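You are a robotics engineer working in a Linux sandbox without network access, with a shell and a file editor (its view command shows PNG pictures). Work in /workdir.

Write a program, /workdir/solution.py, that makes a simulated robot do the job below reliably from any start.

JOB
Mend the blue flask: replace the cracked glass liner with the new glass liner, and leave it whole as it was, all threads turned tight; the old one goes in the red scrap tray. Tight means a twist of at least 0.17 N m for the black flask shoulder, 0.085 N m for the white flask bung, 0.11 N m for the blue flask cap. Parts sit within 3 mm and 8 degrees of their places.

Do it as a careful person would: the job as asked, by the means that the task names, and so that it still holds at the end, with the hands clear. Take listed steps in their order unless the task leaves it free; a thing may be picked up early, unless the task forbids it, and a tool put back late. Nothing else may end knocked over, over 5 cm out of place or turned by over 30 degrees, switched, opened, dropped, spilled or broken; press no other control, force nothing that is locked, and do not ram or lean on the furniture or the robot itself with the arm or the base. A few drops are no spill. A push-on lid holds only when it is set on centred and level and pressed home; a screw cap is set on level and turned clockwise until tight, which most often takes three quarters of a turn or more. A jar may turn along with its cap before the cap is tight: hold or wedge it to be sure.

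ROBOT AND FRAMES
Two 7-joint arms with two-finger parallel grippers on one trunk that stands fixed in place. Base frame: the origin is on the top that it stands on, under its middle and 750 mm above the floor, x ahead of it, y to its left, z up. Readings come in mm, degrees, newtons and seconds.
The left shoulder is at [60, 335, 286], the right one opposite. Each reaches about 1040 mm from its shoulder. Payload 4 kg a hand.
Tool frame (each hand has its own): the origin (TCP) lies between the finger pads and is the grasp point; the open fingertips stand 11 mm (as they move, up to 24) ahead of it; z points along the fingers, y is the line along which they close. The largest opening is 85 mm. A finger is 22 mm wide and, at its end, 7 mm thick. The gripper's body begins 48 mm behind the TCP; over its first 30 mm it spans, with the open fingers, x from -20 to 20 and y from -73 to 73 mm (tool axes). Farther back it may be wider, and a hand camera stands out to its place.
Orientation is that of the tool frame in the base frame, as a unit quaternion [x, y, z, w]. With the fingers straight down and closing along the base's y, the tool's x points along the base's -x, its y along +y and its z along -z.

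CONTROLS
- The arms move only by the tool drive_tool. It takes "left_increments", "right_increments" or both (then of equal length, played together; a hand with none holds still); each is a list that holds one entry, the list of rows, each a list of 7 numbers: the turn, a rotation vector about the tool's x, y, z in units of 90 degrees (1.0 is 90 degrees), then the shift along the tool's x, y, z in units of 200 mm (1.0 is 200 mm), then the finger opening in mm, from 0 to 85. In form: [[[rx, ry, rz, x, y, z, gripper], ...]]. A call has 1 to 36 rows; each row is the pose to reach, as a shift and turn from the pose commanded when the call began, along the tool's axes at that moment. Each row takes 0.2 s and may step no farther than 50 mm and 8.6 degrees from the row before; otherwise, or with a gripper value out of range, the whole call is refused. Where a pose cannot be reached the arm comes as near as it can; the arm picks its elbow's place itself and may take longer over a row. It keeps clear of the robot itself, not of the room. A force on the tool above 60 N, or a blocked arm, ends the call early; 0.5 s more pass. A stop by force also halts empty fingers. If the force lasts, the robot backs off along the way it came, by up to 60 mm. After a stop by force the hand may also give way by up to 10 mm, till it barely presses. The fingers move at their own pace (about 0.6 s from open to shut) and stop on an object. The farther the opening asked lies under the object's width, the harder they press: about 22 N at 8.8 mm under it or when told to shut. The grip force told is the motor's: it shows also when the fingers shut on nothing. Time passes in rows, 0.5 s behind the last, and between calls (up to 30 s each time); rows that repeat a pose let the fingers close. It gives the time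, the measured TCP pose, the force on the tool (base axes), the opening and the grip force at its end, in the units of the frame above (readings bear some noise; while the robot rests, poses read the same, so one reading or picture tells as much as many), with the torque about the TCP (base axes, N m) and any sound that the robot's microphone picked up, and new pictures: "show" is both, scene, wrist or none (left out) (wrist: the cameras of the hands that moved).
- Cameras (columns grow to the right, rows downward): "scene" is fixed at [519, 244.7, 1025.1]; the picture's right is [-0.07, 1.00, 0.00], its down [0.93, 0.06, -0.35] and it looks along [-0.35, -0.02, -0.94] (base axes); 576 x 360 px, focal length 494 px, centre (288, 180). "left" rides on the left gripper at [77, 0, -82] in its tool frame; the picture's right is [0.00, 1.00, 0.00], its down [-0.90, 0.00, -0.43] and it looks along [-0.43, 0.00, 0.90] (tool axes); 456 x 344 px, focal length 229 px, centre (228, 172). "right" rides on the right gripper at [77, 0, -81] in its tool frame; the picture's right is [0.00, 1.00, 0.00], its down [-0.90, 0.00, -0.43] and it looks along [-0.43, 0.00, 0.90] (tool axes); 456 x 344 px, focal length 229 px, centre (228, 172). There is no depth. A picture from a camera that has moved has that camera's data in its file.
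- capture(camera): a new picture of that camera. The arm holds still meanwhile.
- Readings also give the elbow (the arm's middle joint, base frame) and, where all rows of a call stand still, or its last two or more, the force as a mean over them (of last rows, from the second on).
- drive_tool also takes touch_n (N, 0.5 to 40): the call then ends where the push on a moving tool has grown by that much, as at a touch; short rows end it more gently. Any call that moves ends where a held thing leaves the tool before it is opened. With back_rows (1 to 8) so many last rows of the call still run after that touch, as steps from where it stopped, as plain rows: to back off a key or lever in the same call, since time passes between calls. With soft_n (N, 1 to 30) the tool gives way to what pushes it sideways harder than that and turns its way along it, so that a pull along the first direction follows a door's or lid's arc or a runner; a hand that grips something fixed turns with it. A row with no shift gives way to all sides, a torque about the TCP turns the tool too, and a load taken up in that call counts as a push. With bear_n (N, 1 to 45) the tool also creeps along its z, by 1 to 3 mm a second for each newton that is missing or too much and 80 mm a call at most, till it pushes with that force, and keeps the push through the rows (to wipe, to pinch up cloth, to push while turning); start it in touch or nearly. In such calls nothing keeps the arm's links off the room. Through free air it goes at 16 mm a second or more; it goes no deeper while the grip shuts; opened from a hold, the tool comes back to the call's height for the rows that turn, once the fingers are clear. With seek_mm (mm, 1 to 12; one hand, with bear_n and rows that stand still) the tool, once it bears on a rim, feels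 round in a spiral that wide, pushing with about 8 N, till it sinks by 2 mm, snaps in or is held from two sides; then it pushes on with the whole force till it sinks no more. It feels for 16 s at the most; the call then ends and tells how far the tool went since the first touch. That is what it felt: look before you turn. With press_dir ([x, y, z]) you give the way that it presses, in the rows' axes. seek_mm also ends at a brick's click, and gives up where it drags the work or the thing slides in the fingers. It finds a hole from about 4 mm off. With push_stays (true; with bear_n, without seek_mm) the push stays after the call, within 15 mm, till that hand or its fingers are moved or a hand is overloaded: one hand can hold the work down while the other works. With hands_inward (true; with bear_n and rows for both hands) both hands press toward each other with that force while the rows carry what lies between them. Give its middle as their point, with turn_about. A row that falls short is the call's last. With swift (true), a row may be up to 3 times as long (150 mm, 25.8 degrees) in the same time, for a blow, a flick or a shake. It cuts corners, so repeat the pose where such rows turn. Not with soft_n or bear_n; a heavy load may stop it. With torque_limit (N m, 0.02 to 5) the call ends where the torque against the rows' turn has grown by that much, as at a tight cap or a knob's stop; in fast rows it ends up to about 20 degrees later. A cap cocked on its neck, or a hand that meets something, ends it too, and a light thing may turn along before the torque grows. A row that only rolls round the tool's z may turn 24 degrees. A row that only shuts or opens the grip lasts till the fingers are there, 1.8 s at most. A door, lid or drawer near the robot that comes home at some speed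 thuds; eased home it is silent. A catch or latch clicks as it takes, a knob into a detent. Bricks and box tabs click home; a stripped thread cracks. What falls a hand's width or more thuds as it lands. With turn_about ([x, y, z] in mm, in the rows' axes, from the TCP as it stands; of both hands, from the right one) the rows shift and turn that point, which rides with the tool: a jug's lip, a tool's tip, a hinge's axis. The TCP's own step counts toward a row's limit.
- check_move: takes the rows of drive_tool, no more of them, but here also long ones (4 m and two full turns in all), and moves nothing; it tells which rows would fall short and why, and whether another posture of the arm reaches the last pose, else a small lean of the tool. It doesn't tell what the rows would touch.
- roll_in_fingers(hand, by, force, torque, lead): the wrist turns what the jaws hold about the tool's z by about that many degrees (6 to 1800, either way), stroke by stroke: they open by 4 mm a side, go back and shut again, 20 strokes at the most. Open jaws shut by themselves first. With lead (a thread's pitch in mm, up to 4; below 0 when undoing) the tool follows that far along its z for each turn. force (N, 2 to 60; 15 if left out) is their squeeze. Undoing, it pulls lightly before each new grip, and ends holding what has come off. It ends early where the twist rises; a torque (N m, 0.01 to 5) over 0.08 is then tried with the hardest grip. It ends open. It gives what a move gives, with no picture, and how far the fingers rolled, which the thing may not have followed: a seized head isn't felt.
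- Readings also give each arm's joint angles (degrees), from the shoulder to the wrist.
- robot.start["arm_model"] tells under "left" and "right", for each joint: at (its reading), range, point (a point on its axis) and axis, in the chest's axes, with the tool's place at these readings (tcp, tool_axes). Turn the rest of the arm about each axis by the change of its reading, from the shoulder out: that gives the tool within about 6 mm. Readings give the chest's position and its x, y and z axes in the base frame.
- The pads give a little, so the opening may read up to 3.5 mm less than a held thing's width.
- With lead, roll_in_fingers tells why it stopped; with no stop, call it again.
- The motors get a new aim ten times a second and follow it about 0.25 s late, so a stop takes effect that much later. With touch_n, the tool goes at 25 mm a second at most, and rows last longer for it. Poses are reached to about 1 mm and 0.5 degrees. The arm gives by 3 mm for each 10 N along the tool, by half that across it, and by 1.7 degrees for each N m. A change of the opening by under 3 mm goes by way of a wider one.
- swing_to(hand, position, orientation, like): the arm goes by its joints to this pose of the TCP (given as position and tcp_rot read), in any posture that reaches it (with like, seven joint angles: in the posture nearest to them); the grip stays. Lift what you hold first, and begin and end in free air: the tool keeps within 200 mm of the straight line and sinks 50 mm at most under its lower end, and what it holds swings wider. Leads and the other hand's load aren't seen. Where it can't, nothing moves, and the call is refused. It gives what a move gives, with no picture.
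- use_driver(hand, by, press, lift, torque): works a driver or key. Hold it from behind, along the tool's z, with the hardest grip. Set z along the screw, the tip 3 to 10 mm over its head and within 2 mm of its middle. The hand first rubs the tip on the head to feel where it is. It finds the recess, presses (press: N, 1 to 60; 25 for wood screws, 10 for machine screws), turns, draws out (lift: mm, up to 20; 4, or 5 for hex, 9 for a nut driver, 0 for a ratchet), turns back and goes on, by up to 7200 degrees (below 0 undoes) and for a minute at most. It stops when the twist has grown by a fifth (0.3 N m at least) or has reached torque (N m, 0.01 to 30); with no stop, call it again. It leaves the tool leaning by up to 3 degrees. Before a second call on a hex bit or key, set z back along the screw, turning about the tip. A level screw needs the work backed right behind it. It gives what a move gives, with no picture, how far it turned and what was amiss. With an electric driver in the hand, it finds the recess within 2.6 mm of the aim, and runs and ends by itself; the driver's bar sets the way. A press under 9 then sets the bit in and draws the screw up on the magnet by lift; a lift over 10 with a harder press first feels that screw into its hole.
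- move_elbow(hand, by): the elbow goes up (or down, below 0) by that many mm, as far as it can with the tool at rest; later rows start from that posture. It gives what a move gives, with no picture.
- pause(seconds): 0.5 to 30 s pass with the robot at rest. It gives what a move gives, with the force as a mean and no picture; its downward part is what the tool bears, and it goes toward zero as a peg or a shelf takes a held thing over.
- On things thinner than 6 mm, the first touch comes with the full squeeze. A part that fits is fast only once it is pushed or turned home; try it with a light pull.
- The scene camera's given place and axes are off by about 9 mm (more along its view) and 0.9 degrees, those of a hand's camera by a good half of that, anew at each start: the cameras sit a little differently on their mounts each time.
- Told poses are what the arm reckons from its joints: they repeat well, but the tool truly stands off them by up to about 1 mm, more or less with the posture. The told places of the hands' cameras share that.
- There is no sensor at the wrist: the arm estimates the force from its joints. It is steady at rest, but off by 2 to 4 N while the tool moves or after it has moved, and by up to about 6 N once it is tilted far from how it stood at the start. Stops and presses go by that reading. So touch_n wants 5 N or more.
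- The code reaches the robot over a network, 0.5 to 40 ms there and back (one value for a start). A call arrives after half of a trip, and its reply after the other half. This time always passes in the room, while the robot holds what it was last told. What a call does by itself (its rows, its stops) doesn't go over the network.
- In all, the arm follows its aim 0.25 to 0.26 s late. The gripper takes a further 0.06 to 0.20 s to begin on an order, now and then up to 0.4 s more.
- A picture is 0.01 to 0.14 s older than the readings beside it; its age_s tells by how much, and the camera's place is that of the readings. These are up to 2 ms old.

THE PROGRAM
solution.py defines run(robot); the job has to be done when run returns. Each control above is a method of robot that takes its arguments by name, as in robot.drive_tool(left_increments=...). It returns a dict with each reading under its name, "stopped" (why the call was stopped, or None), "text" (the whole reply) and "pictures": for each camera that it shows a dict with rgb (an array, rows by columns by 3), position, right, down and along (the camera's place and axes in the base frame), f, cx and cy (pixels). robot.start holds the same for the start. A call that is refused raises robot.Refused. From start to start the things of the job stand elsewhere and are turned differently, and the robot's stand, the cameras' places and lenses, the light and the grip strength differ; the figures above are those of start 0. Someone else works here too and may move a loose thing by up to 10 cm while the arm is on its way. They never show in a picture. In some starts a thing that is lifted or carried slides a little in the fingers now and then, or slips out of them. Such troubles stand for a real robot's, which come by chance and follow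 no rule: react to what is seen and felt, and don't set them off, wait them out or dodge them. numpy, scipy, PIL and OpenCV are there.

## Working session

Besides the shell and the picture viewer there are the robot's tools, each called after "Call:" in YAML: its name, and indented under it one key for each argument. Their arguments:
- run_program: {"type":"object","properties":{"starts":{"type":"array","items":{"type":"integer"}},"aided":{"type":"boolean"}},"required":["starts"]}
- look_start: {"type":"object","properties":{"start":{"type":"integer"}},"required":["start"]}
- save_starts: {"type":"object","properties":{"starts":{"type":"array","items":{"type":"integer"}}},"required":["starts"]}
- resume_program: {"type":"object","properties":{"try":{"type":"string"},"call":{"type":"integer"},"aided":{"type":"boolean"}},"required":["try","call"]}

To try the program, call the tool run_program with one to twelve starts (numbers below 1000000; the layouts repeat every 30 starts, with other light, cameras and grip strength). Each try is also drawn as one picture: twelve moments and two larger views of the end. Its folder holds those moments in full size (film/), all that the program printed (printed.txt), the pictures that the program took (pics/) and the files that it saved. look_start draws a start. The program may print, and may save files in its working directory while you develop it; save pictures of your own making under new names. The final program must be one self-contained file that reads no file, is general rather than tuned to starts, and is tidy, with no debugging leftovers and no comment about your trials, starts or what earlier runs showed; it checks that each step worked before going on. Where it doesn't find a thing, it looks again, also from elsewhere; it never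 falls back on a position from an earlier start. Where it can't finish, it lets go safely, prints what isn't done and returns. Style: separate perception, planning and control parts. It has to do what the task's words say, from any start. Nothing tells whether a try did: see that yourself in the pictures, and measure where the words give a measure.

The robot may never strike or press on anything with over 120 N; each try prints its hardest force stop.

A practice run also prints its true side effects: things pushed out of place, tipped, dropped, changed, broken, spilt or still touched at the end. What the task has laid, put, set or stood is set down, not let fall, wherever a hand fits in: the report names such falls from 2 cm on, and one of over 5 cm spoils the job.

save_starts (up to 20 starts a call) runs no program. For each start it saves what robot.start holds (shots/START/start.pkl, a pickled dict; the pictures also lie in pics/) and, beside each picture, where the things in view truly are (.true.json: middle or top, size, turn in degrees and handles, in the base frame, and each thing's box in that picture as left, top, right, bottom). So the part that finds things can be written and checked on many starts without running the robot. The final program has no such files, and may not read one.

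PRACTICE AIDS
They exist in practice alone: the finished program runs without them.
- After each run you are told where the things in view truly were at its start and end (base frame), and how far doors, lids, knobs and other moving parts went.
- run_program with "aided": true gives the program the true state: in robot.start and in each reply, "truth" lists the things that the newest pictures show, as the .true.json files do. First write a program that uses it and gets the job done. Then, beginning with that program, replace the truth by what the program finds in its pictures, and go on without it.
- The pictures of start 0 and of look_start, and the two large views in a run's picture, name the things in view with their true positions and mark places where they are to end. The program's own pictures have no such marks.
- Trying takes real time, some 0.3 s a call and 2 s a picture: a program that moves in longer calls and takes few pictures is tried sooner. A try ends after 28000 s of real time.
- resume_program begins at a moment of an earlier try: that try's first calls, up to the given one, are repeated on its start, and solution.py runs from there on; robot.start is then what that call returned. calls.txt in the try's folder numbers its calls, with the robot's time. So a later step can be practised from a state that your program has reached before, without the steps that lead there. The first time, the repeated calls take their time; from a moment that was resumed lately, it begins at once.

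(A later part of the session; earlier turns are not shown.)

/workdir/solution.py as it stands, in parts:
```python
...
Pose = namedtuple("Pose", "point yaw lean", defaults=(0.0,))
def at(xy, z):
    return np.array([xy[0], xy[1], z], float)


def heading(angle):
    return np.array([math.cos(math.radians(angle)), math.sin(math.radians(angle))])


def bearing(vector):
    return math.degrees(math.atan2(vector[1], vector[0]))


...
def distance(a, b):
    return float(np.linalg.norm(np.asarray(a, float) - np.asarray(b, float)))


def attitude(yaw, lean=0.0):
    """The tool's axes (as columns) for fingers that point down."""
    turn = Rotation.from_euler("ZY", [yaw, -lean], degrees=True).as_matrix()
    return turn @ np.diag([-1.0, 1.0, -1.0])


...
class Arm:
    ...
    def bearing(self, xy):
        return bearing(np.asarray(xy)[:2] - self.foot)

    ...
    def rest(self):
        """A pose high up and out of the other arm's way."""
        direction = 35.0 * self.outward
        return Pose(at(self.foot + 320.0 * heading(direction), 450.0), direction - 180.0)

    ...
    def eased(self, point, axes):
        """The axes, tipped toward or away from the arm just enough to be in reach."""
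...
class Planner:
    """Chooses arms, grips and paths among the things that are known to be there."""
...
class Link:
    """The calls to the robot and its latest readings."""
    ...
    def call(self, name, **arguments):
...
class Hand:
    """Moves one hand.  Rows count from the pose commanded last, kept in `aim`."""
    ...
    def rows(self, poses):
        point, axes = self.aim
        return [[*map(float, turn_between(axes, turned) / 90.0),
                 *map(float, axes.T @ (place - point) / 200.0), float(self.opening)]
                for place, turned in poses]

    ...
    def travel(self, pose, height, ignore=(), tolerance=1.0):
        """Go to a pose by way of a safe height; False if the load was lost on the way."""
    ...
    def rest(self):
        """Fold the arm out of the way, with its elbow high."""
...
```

Call:
run_program:
  starts: [0,20,16,1]
  aided: true

```text
start 0: the program crashed; ended at 42 s after 21 calls; force stops 0; side effects: none; picture: runs/030_start0/film.png
truly, at the start (base frame, mm): new glass liner middle [202.0, 464.0, 75.0], turned -29.0 degrees; black flask shoulder middle [175.0, 350.0, 146.0], turned 90.0 degrees; blue flask cap middle [175.0, 350.0, 171.0], turned 90.0 degrees; scrap tray top [153.0, 47.0, 4.0], turned 103.0 degrees
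truly, at the end (base frame, mm): new glass liner middle [202.0, 464.0, 75.0], turned -29.0 degrees; black flask shoulder middle [175.0, 350.0, 146.0], turned 90.0 degrees; blue flask cap middle [175.0, 350.0, 171.0], turned 90.0 degrees; scrap tray top [153.0, 47.0, 4.0], turned 103.0 degrees; blue flask case middle [175.0, 350.0, 69.0], turned 90.0 degrees; flask leaflet middle [-133.0, 287.0, 133.0], turned 79.0 degrees; red scrap tray middle [153.0, 47.0, 18.0], turned 103.0 degrees
truly, parts that move: brown mailer right outer wall turns from 90 (shut) to 0 (open) degrees: 0 at the start, 0 to 0 on the way, 0 at the end
0, 0, 100, 1] w=85.2 
[10.6] drive right n=25 p=[349.8, -405.4, 435.6] q=[12, -3, 25, 86, 1, 97, 27] w=85.2 
[12.5] drive right n=7 p=[322.3, -514.3, 449.6] q=[0, 0, 36, 80, 0, 99, 1] w=85.2 
left high [Pose(point=array([166., 340., 330.]), yaw=np.float64(-304.6106882400266), lean=0.0), Pose(point=array([166., 340., 330.]), yaw=np.float64(-174.6106882400266), lean=0.0), Pose(point=array([166., 340., 330.]), yaw=np.float64(-44.61068824002659), lean=0.0)]
[17.7] drive left n=23 p=[166.0, 339.6, 329.5] q=[30, -32, 14, 122, 7, 89, 106] w=85.2 
[22.1] drive left n=19 p=[166.6, 340.0, 329.4] q=[-22, -30, -6, 122, -3, 88, 12] w=85.2 
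[27.4] drive left n=19 p=[166.4, 339.9, 329.5] q=[-46, -32, -15, 122, -8, 90, -102] w=85.2 
flask [136. 352.] 0.37355712
[31.6] drive left n=17 p=[322.3, 514.1, 449.8] q=[-29, 1, 6, 79, 0, 100, 1] w=85.2 
right high [Pose(point=array([122.70983132, 232.73822315, 330.        ]), yaw=np.float64(-226.35863261412192), lean=0.0), Pose(point=array([122.70983132, 232.73822315, 330.        ]), yaw=np.float64(-203.85863261412192), lean=0.0), Pose(point=array([122.70983132, 232.73822315, 330.        ]), yaw=np.float64(-181.35863261412192), lean=0.0)]
[36.2] drive right n=20 p=[122.4, 233.2, 329.9] q=[74, 39, -22, 49, 14, 94, -138] w=85.2 
[37.6] drive right n=4 p=[122.4, 233.0, 329.7] q=[73, 39, -27, 49, 17, 95, -117] w=85.2 
[38.9] drive right n=4 p=[123.3, 232.7, 329.7] q=[71, 40, -32, 49, 20, 95, -96] w=85.2 
flask [172. 352.] 0.5995217
[40.0] drive right n=10 p=[127.1, 243.0, 321.9] q=[71, 42, -33, 47, 22, 95, -90] w=85.2 
[40.7] drive right n=8 p=[127.2, 242.8, 321.9] q=[71, 42, -33, 48, 22, 95, -90] w=85.2 
[41.4] drive right n=8 p=[127.3, 242.8, 322.0] q=[71, 42, -33, 48, 22, 95, -90] w=85.2 
[42.1] drive right n=8 p=[127.2, 242.8, 321.9] q=[71, 42, -33, 48, 22, 95, -90] w=85.2 
Traceback (most recent call last):
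  File "solution.py", line 603, in run
    for p in poses: h.travel(p, 230); views.append(h.look())
                    ~~~~~~~~^^^^^^^^
  File "solution.py", line 540, in travel
    self.settle(tolerance)
    ~~~~~~~~~~~^^^^^^^^^^^
  File "solution.py", line 530, in settle
    raise Failure(f"the {self.side} hand does not get to {point.round()}")
<run_path>.Failure: the right hand does not get to [172. 352. 230.]

start 20: the program ran to its end; ended at 75 s after 34 calls; force stops 0; side effects: none; picture: runs/030_start20/film.png
truly, at the start (base frame, mm): new glass liner middle [56.0, -545.0, 75.0], turned -104.0 degrees; black flask shoulder middle [175.0, -300.0, 146.0], turned -90.0 degrees; blue flask cap middle [175.0, -300.0, 171.0], turned -90.0 degrees; scrap tray top [174.0, -104.0, 4.0], turned -87.0 degrees; flask leaflet middle [451.0, -307.0, 133.0], turned -91.0 degrees; mailer leaflet middle [539.0, 270.0, 133.0], turned -90.0 degrees
truly, at the end (base frame, mm): new glass liner middle [56.0, -545.0, 75.0], turned -104.0 degrees; black flask shoulder middle [175.0, -300.0, 146.0], turned -90.0 degrees; blue flask cap middle [175.0, -300.0, 171.0], turned -90.0 degrees; scrap tray top [174.0, -104.0, 4.0], turned -87.0 degrees; flask leaflet middle [451.0, -307.0, 133.0], turned -91.0 degrees
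, -513.5, 450.0] q=[-8, 0, 28, 80, 0, 100, 1] w=85.2 
[10.3] drive left n=24 p=[349.3, 405.5, 440.5] q=[7, -2, 20, 84, 1, 98, 27] w=85.2 
[12.2] drive left n=7 p=[321.6, 514.0, 450.0] q=[-5, 1, 31, 80, -1, 100, 2] w=85.2 
right high [Pose(point=array([ 190., -308.,  330.]), yaw=np.float64(-300.48051065752674), lean=0.0), Pose(point=array([ 190., -308.,  330.]), yaw=np.float64(-170.48051065752674), lean=0.0), Pose(point=array([ 190., -308.,  330.]), yaw=np.float64(-40.48051065752673), lean=0.0)]
[15.4] drive right n=13 p=[189.5, -308.0, 329.1] q=[-14, -26, -12, 120, -5, 86, -116] w=85.2 
[16.1] drive right n=1 p=[189.6, -308.0, 330.9] q=[-14, -26, -11, 120, -5, 86, -115] w=85.2 
[20.5] drive right n=19 p=[190.1, -307.9, 330.9] q=[33, -27, 12, 120, 5, 86, -13] w=85.2 
[24.8] drive right n=19 p=[190.3, -307.8, 330.8] q=[87, -39, 28, 121, 17, 94, 77] w=85.2 
flask [ 202. -314.] 0.42493784
[26.7] drive right n=3 p=[202.1, -313.6, 230.2] q=[77, -32, 39, 137, 21, 70, 86] w=85.2 
[32.2] drive right n=19 p=[202.3, -313.6, 230.1] q=[6, -19, 0, 136, 0, 63, 0] w=85.2 
[36.6] drive right n=19 p=[202.8, -313.8, 230.5] q=[-33, -21, -24, 136, -10, 64, -109] w=85.2 
[40.5] drive right n=17 p=[323.0, -513.9, 449.5] q=[-24, 2, 12, 79, -1, 100, 1] w=85.2 
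left high [Pose(point=array([ 176.16869876, -196.81320946,  330.        ]), yaw=np.float64(-387.5691691276605), lean=0.0), Pose(point=array([ 176.16869876, -196.81320946,  330.        ]), yaw=np.float64(-257.5691691276605), lean=0.0), Pose(point=array([ 176.16869876, -196.81320946,  330.        ]), yaw=np.float64(-127.56916912766046), lean=0.0)]
[46.1] drive left n=24 p=[234.6, 88.3, 378.3] q=[45, -2, -8, 95, 0, 87, 78] w=85.2 
[49.1] drive left n=11 p=[176.3, -197.2, 329.7] q=[66, 34, -24, 57, 13, 91, 122] w=85.2 
[53.4] drive left n=19 p=[176.4, -197.4, 330.2] q=[79, 32, 4, 58, -2, 90, 2] w=85.2 
[57.8] drive left n=19 p=[175.9, -197.2, 330.2] q=[93, 34, 33, 59, -18, 91, -118] w=85.2 
flask [ 160. -314.] 0.45000002
[59.2] drive left n=3 p=[141.9, -195.9, 230.7] q=[98, 35, 30, 75, -18, 74, -116] w=85.2 
[62.0] drive left n=11 p=[141.7, -196.4, 230.2] q=[88, 34, 13, 74, -8, 73, -52] w=85.2 
[62.7] drive left n=1 p=[141.0, -195.0, 230.1] q=[89, 33, 13, 75, -7, 72, -52] w=85.2 
[65.5] drive left n=11 p=[141.9, -195.2, 229.3] q=[79, 34, -4, 74, 3, 72, 13] w=85.2 
[71.7] drive left n=27 p=[320.8, 514.7, 449.9] q=[24, 0, 60, 80, 0, 100, 1] w=85.2 
[75.1] swing left n=0 p=[322.5, 513.7, 449.7] q=[40, -1, 75, 81, 1, 99, 0] w=85.2

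start 16: the program ran to its end; ended at 92 s after 42 calls; force stops 0; side effects: none; picture: runs/030_start16/film.png
truly, at the start (base frame, mm): new glass liner middle [169.0, -334.0, 75.0], turned -55.0 degrees; black flask shoulder middle [175.0, -200.0, 146.0], turned -90.0 degrees; blue flask cap middle [175.0, -200.0, 171.0], turned -90.0 degrees; flask leaflet middle [458.0, -183.0, 133.0], turned -107.0 degrees
truly, at the end (base frame, mm): new glass liner middle [169.0, -334.0, 75.0], turned -55.0 degrees; black flask shoulder middle [175.0, -200.0, 146.0], turned -90.0 degrees; blue flask cap middle [175.0, -200.0, 171.0], turned -90.0 degrees; scrap tray top [178.0, 89.0, 4.0], turned -93.0 degrees; address label middle [205.0, 330.0, 75.0], turned -90.0 degrees; mailer leaflet middle [539.0, 370.0, 133.0], turned -90.0 degrees
.]), yaw=np.float64(-259.8967156238747), lean=0.0), Pose(point=array([ 184., -182.,  330.]), yaw=np.float64(-129.89671562387468), lean=0.0), Pose(point=array([ 184., -182.,  330.]), yaw=np.float64(0.10328437612531616), lean=0.0)]
[20.7] drive right n=11 p=[183.2, -181.9, 330.5] q=[-10, -22, -36, 114, -13, 84, -103] w=85.2 
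[25.1] drive right n=19 p=[184.1, -181.9, 330.6] q=[27, -16, -15, 115, -4, 81, 9] w=85.2 
[29.5] drive right n=19 p=[184.1, -181.9, 330.8] q=[57, -17, 5, 116, 1, 81, 128] w=85.2 
flask [ 166. -170.] 0.44414502
[30.8] drive right n=3 p=[165.4, -170.9, 230.2] q=[59, -11, 2, 131, 0, 60, 130] w=85.2 
[31.6] drive right n=1 p=[166.1, -169.6, 230.4] q=[59, -11, 2, 131, 0, 60, 130] w=85.2 
[35.9] drive right n=19 p=[166.5, -169.4, 229.9] q=[39, -11, -14, 131, -3, 59, 6] w=85.2 
[40.3] drive right n=19 p=[166.6, -169.4, 230.0] q=[14, -13, -33, 130, -8, 60, -116] w=85.2 
[44.1] drive right n=15 p=[320.0, -515.1, 449.5] q=[8, 1, 44, 80, 0, 100, 2] w=85.2 
[46.7] swing right n=0 p=[322.2, -513.2, 450.3] q=[-13, 1, 22, 80, 0, 100, 0] w=85.2 
left high [Pose(point=array([ 166., -170.,  330.]), yaw=np.float64(-388.0368328836693), lean=0.0), Pose(point=array([ 166., -170.,  330.]), yaw=np.float64(-258.0368328836693), lean=0.0), Pose(point=array([ 166., -170.,  330.]), yaw=np.float64(-128.03683288366932), lean=0.0)]
[52.1] drive left n=24 p=[228.3, 102.0, 379.3] q=[32, -4, -20, 97, -1, 87, 80] w=85.2 
[55.0] drive left n=11 p=[165.8, -170.5, 332.4] q=[58, 32, -38, 64, 19, 89, 116] w=85.2 
[55.7] drive left n=1 p=[166.2, -170.6, 330.0] q=[58, 33, -38, 64, 19, 89, 116] w=85.2 
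[60.3] drive left n=19 p=[165.8, -170.3, 330.0] q=[72, 29, -10, 65, 5, 87, -4] w=85.2 
[64.7] drive left n=19 p=[166.1, -169.7, 330.3] q=[88, 28, 18, 66, -8, 87, -124] w=85.2 
flask [ 166. -188.] 0.46261966
[66.2] drive left n=3 p=[166.1, -188.0, 229.6] q=[89, 34, 18, 76, -11, 72, -122] w=85.2 
[70.6] drive left n=19 p=[166.0, -187.8, 230.0] q=[70, 34, -14, 74, 8, 72, -6] w=85.2 
[75.0] drive left n=19 p=[166.2, -187.8, 229.9] q=[55, 40, -44, 74, 28, 77, 110] w=85.2 
window -215.0 -50.0
[80.4] drive left n=24 p=[166.3, -187.4, 229.8] q=[75, 33, -6, 75, 3, 72, -36] w=85.2 
[81.5] drive left n=3 p=[166.3, -187.6, 215.1] q=[77, 34, -2, 77, 1, 69, -49] w=85.2 
   CHECK every row is in reach
   CHECK every row is in reach
[87.8] drive left n=24 p=[321.1, 512.8, 450.3] q=[29, 0, 64, 80, 0, 100, 1] w=85.2 
[92.1] swing left n=0 p=[321.8, 513.1, 450.4] q=[46, -1, 81, 80, 1, 100, 1] w=85.2

start 1: the program ran to its end; ended at 80 s after 34 calls; force stops 0; side effects: none; picture: runs/030_start1/film.png
truly, at the start (base frame, mm): new glass liner middle [76.0, -71.0, 75.0], turned -84.0 degrees; black flask shoulder middle [125.0, 50.0, 146.0], turned -90.0 degrees; blue flask cap middle [125.0, 50.0, 171.0], turned -90.0 degrees; scrap tray top [250.0, 355.0, 4.0], turned -124.0 degrees; flask leaflet middle [391.0, -32.0, 133.0], turned -97.0 degrees; mailer leaflet middle [489.0, 620.0, 133.0], turned -90.0 degrees; blue flask case middle [125.0, 50.0, 69.0], turned -90.0 degrees; label feeder middle [196.0, 580.0, 38.0], turned -90.0 degrees; red scrap tray middle [250.0, 355.0, 18.0], turned -124.0 degrees
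truly, at the end (base frame, mm): new glass liner middle [76.0, -71.0, 75.0], turned -84.0 degrees; black flask shoulder middle [125.0, 50.0, 146.0], turned -90.0 degrees; blue flask cap middle [125.0, 50.0, 171.0], turned -90.0 degrees; scrap tray top [250.0, 355.0, 4.0], turned -124.0 degrees; mailer leaflet middle [489.0, 620.0, 133.0], turned -90.0 degrees; address label middle [156.0, 580.0, 75.0], turned -90.0 degrees; label feeder middle [196.0, 580.0, 38.0], turned -90.0 degrees
[5.1] drive left n=22 p=[322.3, 513.3, 449.9] q=[-2, 0, 34, 80, 0, 100, 1] w=85.3 
[10.8] drive right n=26 p=[333.2, -403.5, 435.5] q=[14, -5, 26, 87, 2, 97, 26] w=85.3 
[12.8] drive right n=7 p=[321.7, -514.2, 450.9] q=[1, 1, 38, 80, -1, 100, 1] w=85.3 
left high [Pose(point=array([136.,  46., 330.]), yaw=np.float64(-385.01836742760906), lean=0.0), Pose(point=array([136.,  46., 330.]), yaw=np.float64(-255.01836742760906), lean=0.0), Pose(point=array([136.,  46., 330.]), yaw=np.float64(-125.01836742760908), lean=0.0)]
[18.2] drive left n=24 p=[229.0, 173.0, 369.4] q=[45, -11, 2, 105, 0, 87, 86] w=85.3 
[20.9] drive left n=11 p=[135.5, 44.9, 330.3] q=[63, -1, -11, 104, 0, 78, 131] w=85.3 
[21.7] drive left n=1 p=[136.5, 46.5, 329.6] q=[63, -2, -11, 104, 0, 77, 131] w=85.3 
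[26.1] drive left n=19 p=[136.9, 46.9, 329.6] q=[58, -1, -16, 104, 0, 78, 0] w=85.3 
[26.8] drive left n=1 p=[136.5, 46.1, 329.7] q=[58, -2, -16, 104, 0, 77, 2] w=85.3 
[31.2] drive left n=19 p=[136.2, 46.2, 329.6] q=[53, -2, -20, 104, -1, 77, -129] w=85.3 
flask [112.  76.] 0.40794733
[32.6] drive left n=3 p=[111.5, 75.6, 229.9] q=[55, 0, -23, 123, 0, 58, -129] w=85.3 
[37.0] drive left n=19 p=[111.6, 75.3, 229.7] q=[54, 0, -24, 123, 0, 58, 1] w=85.3 
[41.4] drive left n=19 p=[111.6, 75.6, 229.7] q=[53, 0, -25, 123, -1, 58, 132] w=85.3 
[47.6] drive left n=28 p=[289.1, 355.5, 422.3] q=[8, -12, 11, 96, 2, 96, 45] w=85.3 
[50.4] drive left n=11 p=[324.1, 513.5, 446.8] q=[-12, 1, 24, 80, -1, 100, 1] w=85.3 
right high [Pose(point=array([112.,  76., 330.]), yaw=np.float64(-227.29863939174027), lean=0.0), Pose(point=array([112.,  76., 330.]), yaw=np.float64(-97.29863939174027), lean=0.0), Pose(point=array([112.,  76., 330.]), yaw=np.float64(32.70136060825972), lean=0.0)]
[55.2] drive right n=17 p=[112.5, 76.0, 330.1] q=[56, 17, -36, 86, 10, 81, -140] w=85.3 
[59.6] drive right n=19 p=[112.4, 75.8, 330.6] q=[39, 26, -66, 85, 24, 84, -23] w=85.3 
[64.7] drive right n=19 p=[111.8, 76.5, 330.3] q=[37, 48, -101, 84, 48, 102, 83] w=85.3 
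flask [160.  52.] 0.40564167
[66.2] drive right n=3 p=[160.0, 51.9, 229.9] q=[28, 54, -97, 101, 54, 90, 75] w=85.3 
[70.6] drive right n=19 p=[159.5, 51.8, 230.4] q=[31, 31, -66, 100, 30, 69, -30] w=85.3 
[75.0] drive right n=19 p=[159.9, 52.1, 230.7] q=[51, 20, -32, 101, 12, 63, -142] w=85.3 
[79.5] drive right n=19 p=[320.8, -514.2, 450.5] q=[-3, 1, 34, 80, 0, 100, 1] w=85.3
```

```bash
cd /workdir; sed -n '1,/^Link.call = logged/p' tools/s1.py > tools/log.py; cat > tools/s2.py <<'EOF'
def run(robot):
    link = Link(robot); planner = Planner(robot.start)
    hands = {s: Hand(link, planner, s) for s in planner.arms}
    xy = np.array([t for t in robot.start['truth'] if 'cap' in t['name']][0]['centre'][:2])
    near, far = sorted(hands.values(), key=lambda h: distance(h.arm.foot, xy))
    near.rest(); far.rest()
    b = far.arm.bearing(xy)
    far.travel(Pose(at(far.arm.foot + 520*heading(b - 20*near.arm.outward), 300), b-180), 300)
    link.call('move_elbow', hand=far.side, by=200.); far.aim = far.point, far.axes
    for az, r in ((35,320),(35,450),(60,450),(90,450),(75,520)):
        d = az*near.arm.outward
        near.travel(Pose(at(near.arm.foot + r*heading(d), 450), d-180), 400, tolerance=4)
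        link.call('move_elbow', hand=near.side, by=200.); near.aim = near.point, near.axes
        print('PARK', az, r)
        for z, op in ((165,76),(165,60),(195,40)):
            far.opening = op; out = []
            for rel in range(-340,-19,20):
                t = robot.check_move(**{far.side+'_increments': [far.rows([(at(xy+[90,0],z+10), attitude(b+rel)), (at(xy,z), attitude(b+rel))])]})['text']
                out.append('ok' if 'every row' in t else '--')
                if rel == -180 and az == 35 and r == 320: print(t)
            print('   ', z, op, ' '.join(f'{rel}:{o}' for rel,o in zip(range(-340,-19,20), out) if o == 'ok'))
        far.opening = 85
EOF
cat src/{a_base,b_perception,c_planning,d_control}.py tools/log.py tools/s2.py > solution.py
```

```text
(no output)
```

Call:
run_program:
  starts: [0,20]
  aided: true

```text
start 0: the program ran to its end; ended at 38 s after 270 calls; force stops 0; side effects: none; picture: runs/031_start0/film.png
truly, at the start (base frame, mm): new glass liner middle [202.0, 464.0, 75.0], turned -29.0 degrees; black flask shoulder middle [175.0, 350.0, 146.0], turned 90.0 degrees; blue flask cap middle [175.0, 350.0, 171.0], turned 90.0 degrees; scrap tray top [153.0, 47.0, 4.0], turned 103.0 degrees
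truly, at the end (base frame, mm): new glass liner middle [202.0, 464.0, 75.0], turned -29.0 degrees; black flask shoulder middle [175.0, 350.0, 146.0], turned 90.0 degrees; blue flask cap middle [175.0, 350.0, 171.0], turned 90.0 degrees; scrap tray top [153.0, 47.0, 4.0], turned 103.0 degrees; red scrap tray middle [153.0, 47.0, 18.0], turned 103.0 degrees; blue flask case middle [175.0, 350.0, 69.0], turned 90.0 degrees; address label middle [144.0, -180.0, 75.0], turned 90.0 degrees
truly, parts that move: brown mailer right outer wall turns from 90 (shut) to 0 (open) degrees: 0 at the start, 0 to 0 on the way, 0 at the end
[5.0] drive left n=22 p=[322.1, 513.6, 450.0] q=[-11, 1, 25, 80, 0, 100, 1] w=85.2 
[10.5] drive right n=25 p=[349.9, -405.1, 435.8] q=[12, -3, 25, 85, 1, 97, 27] w=85.2 
[12.4] drive right n=7 p=[322.3, -514.3, 449.8] q=[-1, 1, 36, 80, -1, 100, 1] w=85.2 
[16.9] drive right n=19 p=[317.3, 122.9, 300.1] q=[55, 30, -9, 67, 5, 83, 17] w=85.2 
[17.7] move_ right n=0 p=[316.9, 121.8, 299.8] q=[55, 30, -9, 68, 4, 82, 17] w=85.2 
[18.4] drive left n=1 p=[322.4, 513.6, 449.9] q=[-11, 1, 25, 80, 0, 100, 1] w=85.2 
[19.2] move_ left n=0 p=[322.4, 513.6, 449.9] q=[-11, 1, 25, 80, 0, 100, 1] w=85.2 
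PARK 35 320
right hand would fall short: row 2 (row 2: the arm would meet the robot's body; short by 14.0 mm and 0.0 degrees; no clear posture reaches the last pose from here; it does with the tool turned by [24.0, 17.0, 0.0] degrees about the base axes)
    165 76 -300:ok -280:ok -260:ok -240:ok -220:ok -200:ok
right hand would fall short: row 2 (row 2: the arm would meet the robot's body; short by 14.0 mm and 0.0 degrees; no clear posture reaches the last pose from here; it does with the tool turned by [24.0, 17.0, 0.0] degrees about the base axes)
    165 60 -300:ok -280:ok -260:ok -240:ok -220:ok -200:ok
right hand would fall short: row 1, 2 (row 1: joint 4 at its end (1 is at the shoulder); short by 14.0 mm and 0.0 degrees; no clear posture reaches the last pose from here; it does with the tool turned by [24.0, 17.0, 0.0] degrees about the base axes)
    195 40 
[21.9] drive left n=4 p=[428.7, 587.3, 449.4] q=[-19, 21, 27, 56, -10, 106, 8] w=85.2 
[22.8] move_ left n=0 p=[428.9, 587.3, 449.4] q=[-19, 21, 27, 56, -10, 105, 8] w=85.2 
PARK 35 450
    165 76 
    165 60 
    195 40 
[25.8] drive left n=5 p=[284.4, 720.3, 449.8] q=[-40, 22, 36, 56, -13, 106, 11] w=85.2 
[27.5] move_ left n=0 p=[285.6, 720.5, 450.6] q=[-55, 20, 9, 55, -3, 105, 3] w=85.2 
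PARK 60 450
    165 76 
    165 60 
    195 40 
[31.4] drive left n=6 p=[60.3, 779.7, 450.3] q=[-78, 20, 22, 56, -8, 105, 6] w=85.2 
[32.2] move_ left n=0 p=[60.2, 779.7, 450.3] q=[-78, 20, 22, 56, -8, 105, 6] w=85.2 
PARK 90 450
    165 76 -300:ok -280:ok -200:ok
    165 60 -300:ok -280:ok -200:ok
    195 40 
[35.7] drive left n=4 p=[192.9, 833.4, 449.9] q=[-69, 32, 17, 36, -10, 111, 5] w=85.2 
[36.6] move_ left n=0 p=[192.9, 833.4, 449.8] q=[-69, 32, 17, 36, -10, 111, 5] w=85.2 
PARK 75 520
    165 76 -300:ok -280:ok -220:ok -200:ok
    165 60 -300:ok -280:ok -220:ok -200:ok
    195 40

start 20: the program ran to its end; ended at 37 s after 271 calls; force stops 0; side effects: none; picture: runs/031_start20/film.png
truly, at the start (base frame, mm): new glass liner middle [56.0, -545.0, 75.0], turned -104.0 degrees; black flask shoulder middle [175.0, -300.0, 146.0], turned -90.0 degrees; blue flask cap middle [175.0, -300.0, 171.0], turned -90.0 degrees; scrap tray top [174.0, -104.0, 4.0], turned -87.0 degrees; flask leaflet middle [451.0, -307.0, 133.0], turned -91.0 degrees; mailer leaflet middle [539.0, 270.0, 133.0], turned -90.0 degrees
truly, at the end (base frame, mm): new glass liner middle [56.0, -545.0, 75.0], turned -104.0 degrees; black flask shoulder middle [175.0, -300.0, 146.0], turned -90.0 degrees; blue flask cap middle [175.0, -300.0, 171.0], turned -90.0 degrees; scrap tray top [174.0, -104.0, 4.0], turned -87.0 degrees; flask leaflet middle [451.0, -307.0, 133.0], turned -91.0 degrees; red scrap tray middle [174.0, -104.0, 18.0], turned -87.0 degrees; blue flask case middle [175.0, -300.0, 69.0], turned -90.0 degrees; address label middle [205.0, 230.0, 75.0], turned -90.0 degrees; label feeder middle [246.0, 230.0, 38.0], turned -90.0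 degrees
t n=19 p=[322.7, -117.8, 301.0] q=[51, 30, -15, 68, 8, 83, 14] w=85.2 
[18.6] drive left n=1 p=[322.8, -119.2, 299.8] q=[51, 31, -15, 68, 8, 83, 14] w=85.2 
[19.4] move_ left n=0 p=[322.9, -119.2, 299.8] q=[51, 31, -15, 68, 8, 83, 14] w=85.2 
[20.2] drive right n=1 p=[321.7, -513.6, 449.8] q=[-8, 1, 28, 80, 0, 100, 1] w=85.2 
[21.0] move_ right n=0 p=[321.7, -513.6, 449.8] q=[-8, 1, 28, 80, 0, 100, 1] w=85.2 
PARK 35 320
left hand would fall short: row 2 (row 2: the arm would meet the robot's body; short by 14.0 mm and 0.0 degrees; no clear posture reaches the last pose from here; it does with the tool turned by [-3.0, 15.0, 0.0] degrees about the base axes)
    165 76 -140:ok -120:ok -100:ok -80:ok -60:ok -40:ok
left hand would fall short: row 2 (row 2: the arm would meet the robot's body; short by 14.0 mm and 0.0 degrees; no clear posture reaches the last pose from here; it does with the tool turned by [-3.0, 15.0, 0.0] degrees about the base axes)
    165 60 -140:ok -120:ok -100:ok -80:ok -60:ok -40:ok
left hand would fall short: row 2 (row 2: the arm would meet the other arm; short by 13.0 mm and 0.0 degrees; no clear posture reaches the last pose from here; it does with the tool turned by [-3.0, 15.0, 0.0] degrees about the base axes)
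    195 40 -320:ok -220:ok -140:ok -120:ok -100:ok -80:ok -60:ok -40:ok
[23.4] drive right n=4 p=[428.7, -588.4, 449.4] q=[-18, 21, 31, 56, -11, 106, 9] w=85.2 
[24.2] move_ right n=0 p=[428.3, -588.1, 449.7] q=[-18, 21, 31, 56, -11, 105, 9] w=85.2 
PARK 35 450
    165 76 
    165 60 
    195 40 
[27.5] drive right n=5 p=[286.8, -718.3, 449.5] q=[-38, 22, 39, 56, -14, 106, 11] w=85.2 
[29.0] move_ right n=0 p=[286.6, -718.3, 449.7] q=[-48, 20, 21, 56, -8, 105, 6] w=85.2 
PARK 60 450
    165 76 -140:ok -120:ok -80:ok -60:ok -40:ok
    165 60 -140:ok -120:ok -80:ok -60:ok -40:ok
    195 40 -320:ok -220:ok -140:ok -120:ok -60:ok -40:ok
[31.6] drive right n=6 p=[58.7, -779.8, 448.8] q=[-72, 21, 33, 56, -12, 105, 10] w=85.2 
[32.5] move_ right n=0 p=[59.6, -779.4, 449.1] q=[-72, 21, 33, 56, -12, 105, 9] w=85.2 
PARK 90 450
    165 76 -140:ok -120:ok -40:ok
    165 60 -140:ok -120:ok -40:ok
    195 40 -320:ok -140:ok -120:ok -40:ok
[35.5] drive right n=4 p=[192.7, -832.9, 451.4] q=[-66, 32, 27, 37, -16, 112, 8] w=85.2 
[36.3] move_ right n=0 p=[192.8, -833.0, 451.0] q=[-66, 32, 27, 37, -16, 112, 8] w=85.2 
PARK 75 520
    165 76 -140:ok -120:ok -40:ok
    165 60 -140:ok -120:ok -40:ok
    195 40 -320:ok -140:ok -120:ok -40:ok
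```

```bash
cd /workdir; cat runs/031_start0/printed.txt; cat runs/031_start20/printed.txt | grep -v drive
```

```text
[5.0] drive left n=22 p=[322.1, 513.6, 450.0] q=[-11, 1, 25, 80, 0, 100, 1] w=85.2 
[10.5] drive right n=25 p=[349.9, -405.1, 435.8] q=[12, -3, 25, 85, 1, 97, 27] w=85.2 
[12.4] drive right n=7 p=[322.3, -514.3, 449.8] q=[-1, 1, 36, 80, -1, 100, 1] w=85.2 
[16.9] drive right n=19 p=[317.3, 122.9, 300.1] q=[55, 30, -9, 67, 5, 83, 17] w=85.2 
[17.7] move_ right n=0 p=[316.9, 121.8, 299.8] q=[55, 30, -9, 68, 4, 82, 17] w=85.2 
[18.4] drive left n=1 p=[322.4, 513.6, 449.9] q=[-11, 1, 25, 80, 0, 100, 1] w=85.2 
[19.2] move_ left n=0 p=[322.4, 513.6, 449.9] q=[-11, 1, 25, 80, 0, 100, 1] w=85.2 
PARK 35 320
right hand would fall short: row 2 (row 2: the arm would meet the robot's body; short by 14.0 mm and 0.0 degrees; no clear posture reaches the last pose from here; it does with the tool turned by [24.0, 17.0, 0.0] degrees about the base axes)
    165 76 -300:ok -280:ok -260:ok -240:ok -220:ok -200:ok
right hand would fall short: row 2 (row 2: the arm would meet the robot's body; short by 14.0 mm and 0.0 degrees; no clear posture reaches the last pose from here; it does with the tool turned by [24.0, 17.0, 0.0] degrees about the base axes)
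    165 60 -300:ok -280:ok -260:ok -240:ok -220:ok -200:ok
right hand would fall short: row 1, 2 (row 1: joint 4 at its end (1 is at the shoulder); short by 14.0 mm and 0.0 degrees; no clear posture reaches the last pose from here; it does with the tool turned by [24.0, 17.0, 0.0] degrees about the base axes)
    195 40 
[21.9] drive left n=4 p=[428.7, 587.3, 449.4] q=[-19, 21, 27, 56, -10, 106, 8] w=85.2 
[22.8] move_ left n=0 p=[428.9, 587.3, 449.4] q=[-19, 21, 27, 56, -10, 105, 8] w=85.2 
PARK 35 450
    165 76 
    165 60 
    195 40 
[25.8] drive left n=5 p=[284.4, 720.3, 449.8] q=[-40, 22, 36, 56, -13, 106, 11] w=85.2 
[27.5] move_ left n=0 p=[285.6, 720.5, 450.6] q=[-55, 20, 9, 55, -3, 105, 3] w=85.2 
PARK 60 450
    165 76 
    165 60 
    195 40 
[31.4] drive left n=6 p=[60.3, 779.7, 450.3] q=[-78, 20, 22, 56, -8, 105, 6] w=85.2 
[32.2] move_ left n=0 p=[60.2, 779.7, 450.3] q=[-78, 20, 22, 56, -8, 105, 6] w=85.2 
PARK 90 450
    165 76 -300:ok -280:ok -200:ok
    165 60 -300:ok -280:ok -200:ok
    195 40 
[35.7] drive left n=4 p=[192.9, 833.4, 449.9] q=[-69, 32, 17, 36, -10, 111, 5] w=85.2 
[36.6] move_ left n=0 p=[192.9, 833.4, 449.8] q=[-69, 32, 17, 36, -10, 111, 5] w=85.2 
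PARK 75 520
    165 76 -300:ok -280:ok -220:ok -200:ok
    165 60 -300:ok -280:ok -220:ok -200:ok
    195 40 
[19.4] move_ left n=0 p=[322.9, -119.2, 299.8] q=[51, 31, -15, 68, 8, 83, 14] w=85.2 
[21.0] move_ right n=0 p=[321.7, -513.6, 449.8] q=[-8, 1, 28, 80, 0, 100, 1] w=85.2 
PARK 35 320
left hand would fall short: row 2 (row 2: the arm would meet the robot's body; short by 14.0 mm and 0.0 degrees; no clear posture reaches the last pose from here; it does with the tool turned by [-3.0, 15.0, 0.0] degrees about the base axes)
    165 76 -140:ok -120:ok -100:ok -80:ok -60:ok -40:ok
left hand would fall short: row 2 (row 2: the arm would meet the robot's body; short by 14.0 mm and 0.0 degrees; no clear posture reaches the last pose from here; it does with the tool turned by [-3.0, 15.0, 0.0] degrees about the base axes)
    165 60 -140:ok -120:ok -100:ok -80:ok -60:ok -40:ok
left hand would fall short: row 2 (row 2: the arm would meet the other arm; short by 13.0 mm and 0.0 degrees; no clear posture reaches the last pose from here; it does with the tool turned by [-3.0, 15.0, 0.0] degrees about the base axes)
    195 40 -320:ok -220:ok -140:ok -120:ok -100:ok -80:ok -60:ok -40:ok
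[24.2] move_ right n=0 p=[428.3, -588.1, 449.7] q=[-18, 21, 31, 56, -11, 105, 9] w=85.2 
PARK 35 450
    165 76 
    165 60 
    195 40 
[29.0] move_ right n=0 p=[286.6, -718.3, 449.7] q=[-48, 20, 21, 56, -8, 105, 6] w=85.2 
PARK 60 450
    165 76 -140:ok -120:ok -80:ok -60:ok -40:ok
    165 60 -140:ok -120:ok -80:ok -60:ok -40:ok
    195 40 -320:ok -220:ok -140:ok -120:ok -60:ok -40:ok
[32.5] move_ right n=0 p=[59.6, -779.4, 449.1] q=[-72, 21, 33, 56, -12, 105, 9] w=85.2 
PARK 90 450
    165 76 -140:ok -120:ok -40:ok
    165 60 -140:ok -120:ok -40:ok
    195 40 -320:ok -140:ok -120:ok -40:ok
[36.3] move_ right n=0 p=[192.8, -833.0, 451.0] q=[-66, 32, 27, 37, -16, 112, 8] w=85.2 
PARK 75 520
    165 76 -140:ok -120:ok -40:ok
    165 60 -140:ok -120:ok -40:ok
    195 40 -320:ok -140:ok -120:ok -40:ok
```

```bash
cd /workdir; cat > tools/s2.py <<'EOF'
import re
def run(robot):
    link = Link(robot); planner = Planner(robot.start)
    hands = {s: Hand(link, planner, s) for s in planner.arms}
    xy = np.array([t for t in robot.start['truth'] if 'cap' in t['name']][0]['centre'][:2])
    near, far = sorted(hands.values(), key=lambda h: distance(h.arm.foot, xy))
    near.rest(); far.rest(); o = near.arm.outward
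    b = far.arm.bearing(xy); mid = -180 - 80*o
    far.travel(Pose(at(xy + [70, -130*o], 240), b+mid), 300)
    link.call('move_elbow', hand=far.side, by=200.); far.aim = far.point, far.axes
    for az, r in ((35,320),(45,265),(30,280),(55,240)):
        d = az*near.arm.outward
        near.travel(Pose(at(near.arm.foot + r*heading(d), 450), d-180), 400, tolerance=4)
        link.call('move_elbow', hand=near.side, by=200.); near.aim = near.point, near.axes
        print('PARK', az, r)
        for z, op in ((165,76),(195,40),(230,60)):
            far.opening = op; out = []
            for sg in (1,-1):
                rels = [mid+sg*10*k for k in range(10)]
                t = robot.check_move(**{far.side+'_increments': [far.rows([(at(xy,z), far.arm.eased(at(xy,z), attitude(b+rel))) for rel in rels])]})['text']
                m = re.search(r'short: row ([\d, ]+)', t)
                out.append([rels[int(k)-1] for k in re.findall(r'\d+', m.group(1))] if m else t[:20])
                if m and z == 230: print('      ', t[:150])
            print('   ', z, op, 'bad:', out)
        far.opening = 85
EOF
cat src/{a_base,b_perception,c_planning,d_control}.py tools/log.py tools/s2.py > solution.py
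```

```text
(no output)
```

Call:
run_program:
  starts: [0,20]
  aided: true

```text
start 0: the program ran to its end; ended at 26 s after 37 calls; force stops 0; side effects: none; picture: runs/032_start0/film.png
truly, at the start (base frame, mm): new glass liner middle [202.0, 464.0, 75.0], turned -29.0 degrees; black flask shoulder middle [175.0, 350.0, 146.0], turned 90.0 degrees; blue flask cap middle [175.0, 350.0, 171.0], turned 90.0 degrees; scrap tray top [153.0, 47.0, 4.0], turned 103.0 degrees
truly, at the end (base frame, mm): new glass liner middle [202.0, 464.0, 75.0], turned -29.0 degrees; black flask shoulder middle [175.0, 350.0, 146.0], turned 90.0 degrees; blue flask cap middle [175.0, 350.0, 171.0], turned 90.0 degrees; scrap tray top [153.0, 47.0, 4.0], turned 103.0 degrees; blue flask case middle [175.0, 350.0, 69.0], turned 90.0 degrees; red scrap tray middle [153.0, 47.0, 18.0], turned 103.0 degrees; flask leaflet middle [-133.0, 287.0, 133.0], turned 79.0 degrees; address label middle [144.0, -180.0, 75.0], turned 90.0 degrees
truly, parts that move: brown mailer right outer wall turns from 90 (shut) to 0 (open) degrees: 0 at the start, 0 to 0 on the way, 0 at the end
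et the other arm; short by 0.0 mm and 12.0 degrees; no clear posture reaches the last p
       right hand would fall short: row 6, 7, 8, 9, 10 (row 6: the arm would meet the other arm; short by 0.0 mm and 4.0 degrees; no clear posture reaches th
    230 60 bad: [[-180.0, -170.0], [-310.0, -320.0, -330.0, -340.0, -350.0]]
[20.7] drive left n=2 p=[247.2, 517.5, 450.5] q=[-14, -8, 26, 87, 3, 100, -5] w=85.2 
[21.5] move_ left n=0 p=[247.3, 517.5, 450.5] q=[-14, -8, 26, 86, 4, 100, -5] w=85.2 
PARK 45 265
    165 76 bad: [[-190.0, -180.0, -170.0], [-320.0, -330.0, -340.0, -350.0]]
    195 40 bad: [[-180.0, -170.0], [-320.0, -330.0, -340.0, -350.0]]
       right hand would fall short: row 9, 10 (row 9: the arm would meet the other arm; short by 0.0 mm and 13.0 degrees; no clear posture reaches the last p
       right hand would fall short: row 6, 7, 8, 9, 10 (row 6: the arm would meet the other arm; short by 0.0 mm and 5.0 degrees; no clear posture reaches th
    230 60 bad: [[-180.0, -170.0], [-310.0, -320.0, -330.0, -340.0, -350.0]]
[22.8] drive left n=3 p=[303.0, 469.6, 450.2] q=[-8, -5, 20, 84, 2, 100, -2] w=85.2 
[23.6] move_ left n=0 p=[302.7, 469.6, 450.3] q=[-8, -5, 20, 84, 2, 100, -2] w=85.2 
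PARK 30 280
    165 76 bad: [[-190.0, -180.0, -170.0], [-320.0, -330.0, -340.0, -350.0]]
    195 40 bad: [[-180.0, -170.0], [-320.0, -330.0, -340.0, -350.0]]
       right hand would fall short: row 8, 9, 10 (row 8: the arm would meet the other arm; short by 0.0 mm and 8.0 degrees; no clear posture reaches the last
       right hand would fall short: row 6, 7, 8, 9, 10 (row 6: the arm would meet the other arm; short by 0.0 mm and 4.0 degrees; no clear posture reaches th
    230 60 bad: [[-190.0, -180.0, -170.0], [-310.0, -320.0, -330.0, -340.0, -350.0]]
[25.1] drive left n=4 p=[196.9, 527.0, 449.7] q=[-18, -12, 28, 90, 6, 101, -9] w=85.2 
[26.0] move_ left n=0 p=[197.4, 526.9, 449.8] q=[-17, -12, 28, 90, 6, 101, -9] w=85.2 
PARK 55 240
    165 76 bad: [[-190.0, -180.0, -170.0], [-320.0, -330.0, -340.0, -350.0]]
    195 40 bad: [[-180.0, -170.0], [-320.0, -330.0, -340.0, -350.0]]
       right hand would fall short: row 9, 10 (row 9: the arm would meet the other arm; short by 0.0 mm and 9.0 degrees; no clear posture reaches the last po
       right hand would fall short: row 6, 7, 8, 9, 10 (row 6: the arm would meet the other arm; short by 0.0 mm and 6.0 degrees; no clear posture reaches th
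    230 60 bad: [[-180.0, -170.0], [-310.0, -320.0, -330.0, -340.0, -350.0]]

start 20: the program ran to its end; ended at 26 s after 37 calls; force stops 0; side effects: none; picture: runs/032_start20/film.png
truly, at the start (base frame, mm): new glass liner middle [56.0, -545.0, 75.0], turned -104.0 degrees; black flask shoulder middle [175.0, -300.0, 146.0], turned -90.0 degrees; blue flask cap middle [175.0, -300.0, 171.0], turned -90.0 degrees; scrap tray top [174.0, -104.0, 4.0], turned -87.0 degrees; flask leaflet middle [451.0, -307.0, 133.0], turned -91.0 degrees; mailer leaflet middle [539.0, 270.0, 133.0], turned -90.0 degrees
truly, at the end (base frame, mm): new glass liner middle [56.0, -545.0, 75.0], turned -104.0 degrees; black flask shoulder middle [175.0, -300.0, 146.0], turned -90.0 degrees; blue flask cap middle [175.0, -300.0, 171.0], turned -90.0 degrees; scrap tray top [174.0, -104.0, 4.0], turned -87.0 degrees; blue flask case middle [175.0, -300.0, 69.0], turned -90.0 degrees; red scrap tray middle [174.0, -104.0, 18.0], turned -87.0 degrees; flask leaflet middle [451.0, -307.0, 133.0], turned -91.0 degrees; address label middle [205.0, 230.0, 75.0], turned -90.0 degrees; label feeder middle [246.0, 230.0, 38.0], turned -90.0 degrees
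 8: the arm would meet the other arm; short by 0.0 mm and 4.0 degrees; no clear posture reaches the last 
       left hand would fall short: row 7, 8, 9, 10 (row 7: the arm would meet the other arm; short by 0.0 mm and 10.0 degrees; no clear posture reaches the l
    230 60 bad: [[-30.0, -20.0, -10.0], [-160.0, -170.0, -180.0, -190.0]]
[20.7] drive right n=2 p=[246.8, -517.1, 449.8] q=[-11, -8, 29, 87, 4, 100, -5] w=85.2 
[21.5] move_ right n=0 p=[247.4, -517.1, 449.8] q=[-11, -8, 29, 87, 4, 100, -5] w=85.2 
PARK 45 265
    165 76 bad: [[-20.0, -10.0], [-150.0, -160.0, -170.0, -180.0, -190.0]]
    195 40 bad: [[-20.0, -10.0], [-160.0, -170.0, -180.0, -190.0]]
       left hand would fall short: row 8, 9, 10 (row 8: the arm would meet the other arm; short by 0.0 mm and 5.0 degrees; no clear posture reaches the last 
       left hand would fall short: row 7, 8, 9, 10 (row 7: the arm would meet the other arm; short by 0.0 mm and 10.0 degrees; no clear posture reaches the l
    230 60 bad: [[-30.0, -20.0, -10.0], [-160.0, -170.0, -180.0, -190.0]]
[22.8] drive right n=3 p=[302.6, -469.4, 450.6] q=[-5, -5, 22, 84, 2, 100, -3] w=85.2 
[23.6] move_ right n=0 p=[302.4, -469.8, 450.1] q=[-5, -5, 22, 85, 2, 100, -2] w=85.2 
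PARK 30 280
    165 76 bad: [[-20.0, -10.0], [-150.0, -160.0, -170.0, -180.0, -190.0]]
    195 40 bad: [[-20.0, -10.0], [-160.0, -170.0, -180.0, -190.0]]
       left hand would fall short: row 8, 9, 10 (row 8: the arm would meet the other arm; short by 0.0 mm and 3.0 degrees; no clear posture reaches the last 
       left hand would fall short: row 7, 8, 9, 10 (row 7: the arm would meet the other arm; short by 0.0 mm and 9.0 degrees; no clear posture reaches the la
    230 60 bad: [[-30.0, -20.0, -10.0], [-160.0, -170.0, -180.0, -190.0]]
[25.2] drive right n=4 p=[197.5, -526.5, 450.0] q=[-14, -12, 30, 90, 6, 101, -10] w=85.2 
[26.0] move_ right n=0 p=[197.8, -527.5, 449.9] q=[-14, -12, 30, 89, 6, 101, -10] w=85.2 
PARK 55 240
    165 76 bad: [[-20.0, -10.0], [-150.0, -160.0, -170.0, -180.0, -190.0]]
    195 40 bad: [[-20.0, -10.0], [-160.0, -170.0, -180.0, -190.0]]
       left hand would fall short: row 8, 9, 10 (row 8: the arm would meet the other arm; short by 0.0 mm and 5.0 degrees; no clear posture reaches the last 
       left hand would fall short: row 7, 8, 9, 10 (row 7: the arm would meet the other arm; short by 0.0 mm and 11.0 degrees; no clear posture reaches the l
    230 60 bad: [[-30.0, -20.0, -10.0], [-160.0, -170.0, -180.0, -190.0]]
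```

```bash
cd /workdir; grep -v drive runs/032_start0/printed.txt | cut -c1-200; grep -v drive runs/032_start20/printed.txt | cut -c1-200
```

```text
[18.0] move_ right n=0 p=[244.7, 220.0, 240.0] q=[65, 41, -14, 60, 9, 80, -77] w=85.2 
[19.5] move_ left n=0 p=[322.5, 513.2, 449.8] q=[-11, 1, 25, 80, 0, 100, 1] w=85.2 
PARK 35 320
    165 76 bad: [[-190.0, -180.0, -170.0], [-320.0, -330.0, -340.0, -350.0]]
    195 40 bad: [[-180.0, -170.0], [-320.0, -330.0, -340.0, -350.0]]
       right hand would fall short: row 9, 10 (row 9: the arm would meet the other arm; short by 0.0 mm and 12.0 degrees; no clear posture reaches the last p
       right hand would fall short: row 6, 7, 8, 9, 10 (row 6: the arm would meet the other arm; short by 0.0 mm and 4.0 degrees; no clear posture reaches th
    230 60 bad: [[-180.0, -170.0], [-310.0, -320.0, -330.0, -340.0, -350.0]]
[21.5] move_ left n=0 p=[247.3, 517.5, 450.5] q=[-14, -8, 26, 86, 4, 100, -5] w=85.2 
PARK 45 265
    165 76 bad: [[-190.0, -180.0, -170.0], [-320.0, -330.0, -340.0, -350.0]]
    195 40 bad: [[-180.0, -170.0], [-320.0, -330.0, -340.0, -350.0]]
       right hand would fall short: row 9, 10 (row 9: the arm would meet the other arm; short by 0.0 mm and 13.0 degrees; no clear posture reaches the last p
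       right hand would fall short: row 6, 7, 8, 9, 10 (row 6: the arm would meet the other arm; short by 0.0 mm and 5.0 degrees; no clear posture reaches th
    230 60 bad: [[-180.0, -170.0], [-310.0, -320.0, -330.0, -340.0, -350.0]]
[23.6] move_ left n=0 p=[302.7, 469.6, 450.3] q=[-8, -5, 20, 84, 2, 100, -2] w=85.2 
PARK 30 280
    165 76 bad: [[-190.0, -180.0, -170.0], [-320.0, -330.0, -340.0, -350.0]]
    195 40 bad: [[-180.0, -170.0], [-320.0, -330.0, -340.0, -350.0]]
       right hand would fall short: row 8, 9, 10 (row 8: the arm would meet the other arm; short by 0.0 mm and 8.0 degrees; no clear posture reaches the last
       right hand would fall short: row 6, 7, 8, 9, 10 (row 6: the arm would meet the other arm; short by 0.0 mm and 4.0 degrees; no clear posture reaches th
    230 60 bad: [[-190.0, -180.0, -170.0], [-310.0, -320.0, -330.0, -340.0, -350.0]]
[26.0] move_ left n=0 p=[197.4, 526.9, 449.8] q=[-17, -12, 28, 90, 6, 101, -9] w=85.2 
PARK 55 240
    165 76 bad: [[-190.0, -180.0, -170.0], [-320.0, -330.0, -340.0, -350.0]]
    195 40 bad: [[-180.0, -170.0], [-320.0, -330.0, -340.0, -350.0]]
       right hand would fall short: row 9, 10 (row 9: the arm would meet the other arm; short by 0.0 mm and 9.0 degrees; no clear posture reaches the last po
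       right hand would fall short: row 6, 7, 8, 9, 10 (row 6: the arm would meet the other arm; short by 0.0 mm and 6.0 degrees; no clear posture reaches th
    230 60 bad: [[-180.0, -170.0], [-310.0, -320.0, -330.0, -340.0, -350.0]]
[18.1] move_ left n=0 p=[245.3, -170.4, 240.1] q=[70, 33, 0, 73, 0, 74, -70] w=85.2 
[19.7] move_ right n=0 p=[321.8, -513.2, 449.4] q=[-8, 1, 28, 80, 0, 100, 1] w=85.2 
PARK 35 320
    165 76 bad: [[-20.0, -10.0], [-150.0, -160.0, -170.0, -180.0, -190.0]]
    195 40 bad: [[-20.0, -10.0], [-160.0, -170.0, -180.0, -190.0]]
       left hand would fall short: row 8, 9, 10 (row 8: the arm would meet the other arm; short by 0.0 mm and 4.0 degrees; no clear posture reaches the last 
       left hand would fall short: row 7, 8, 9, 10 (row 7: the arm would meet the other arm; short by 0.0 mm and 10.0 degrees; no clear posture reaches the l
    230 60 bad: [[-30.0, -20.0, -10.0], [-160.0, -170.0, -180.0, -190.0]]
[21.5] move_ right n=0 p=[247.4, -517.1, 449.8] q=[-11, -8, 29, 87, 4, 100, -5] w=85.2 
PARK 45 265
    165 76 bad: [[-20.0, -10.0], [-150.0, -160.0, -170.0, -180.0, -190.0]]
    195 40 bad: [[-20.0, -10.0], [-160.0, -170.0, -180.0, -190.0]]
       left hand would fall short: row 8, 9, 10 (row 8: the arm would meet the other arm; short by 0.0 mm and 5.0 degrees; no clear posture reaches the last 
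       left hand would fall short: row 7, 8, 9, 10 (row 7: the arm would meet the other arm; short by 0.0 mm and 10.0 degrees; no clear posture reaches the l
    230 60 bad: [[-30.0, -20.0, -10.0], [-160.0, -170.0, -180.0, -190.0]]
[23.6] move_ right n=0 p=[302.4, -469.8, 450.1] q=[-5, -5, 22, 85, 2, 100, -2] w=85.2 
PARK 30 280
    165 76 bad: [[-20.0, -10.0], [-150.0, -160.0, -170.0, -180.0, -190.0]]
    195 40 bad: [[-20.0, -10.0], [-160.0, -170.0, -180.0, -190.0]]
       left hand would fall short: row 8, 9, 10 (row 8: the arm would meet the other arm; short by 0.0 mm and 3.0 degrees; no clear posture reaches the last 
       left hand would fall short: row 7, 8, 9, 10 (row 7: the arm would meet the other arm; short by 0.0 mm and 9.0 degrees; no clear posture reaches the la
    230 60 bad: [[-30.0, -20.0, -10.0], [-160.0, -170.0, -180.0, -190.0]]
[26.0] move_ right n=0 p=[197.8, -527.5, 449.9] q=[-14, -12, 30, 89, 6, 101, -10] w=85.2 
PARK 55 240
    165 76 bad: [[-20.0, -10.0], [-150.0, -160.0, -170.0, -180.0, -190.0]]
    195 40 bad: [[-20.0, -10.0], [-160.0, -170.0, -180.0, -190.0]]
       left hand would fall short: row 8, 9, 10 (row 8: the arm would meet the other arm; short by 0.0 mm and 5.0 degrees; no clear posture reaches the last 
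       left hand would fall short: row 7, 8, 9, 10 (row 7: the arm would meet the other arm; short by 0.0 mm and 11.0 degrees; no clear posture reaches the l
    230 60 bad: [[-30.0, -20.0, -10.0], [-160.0, -170.0, -180.0, -190.0]]
```

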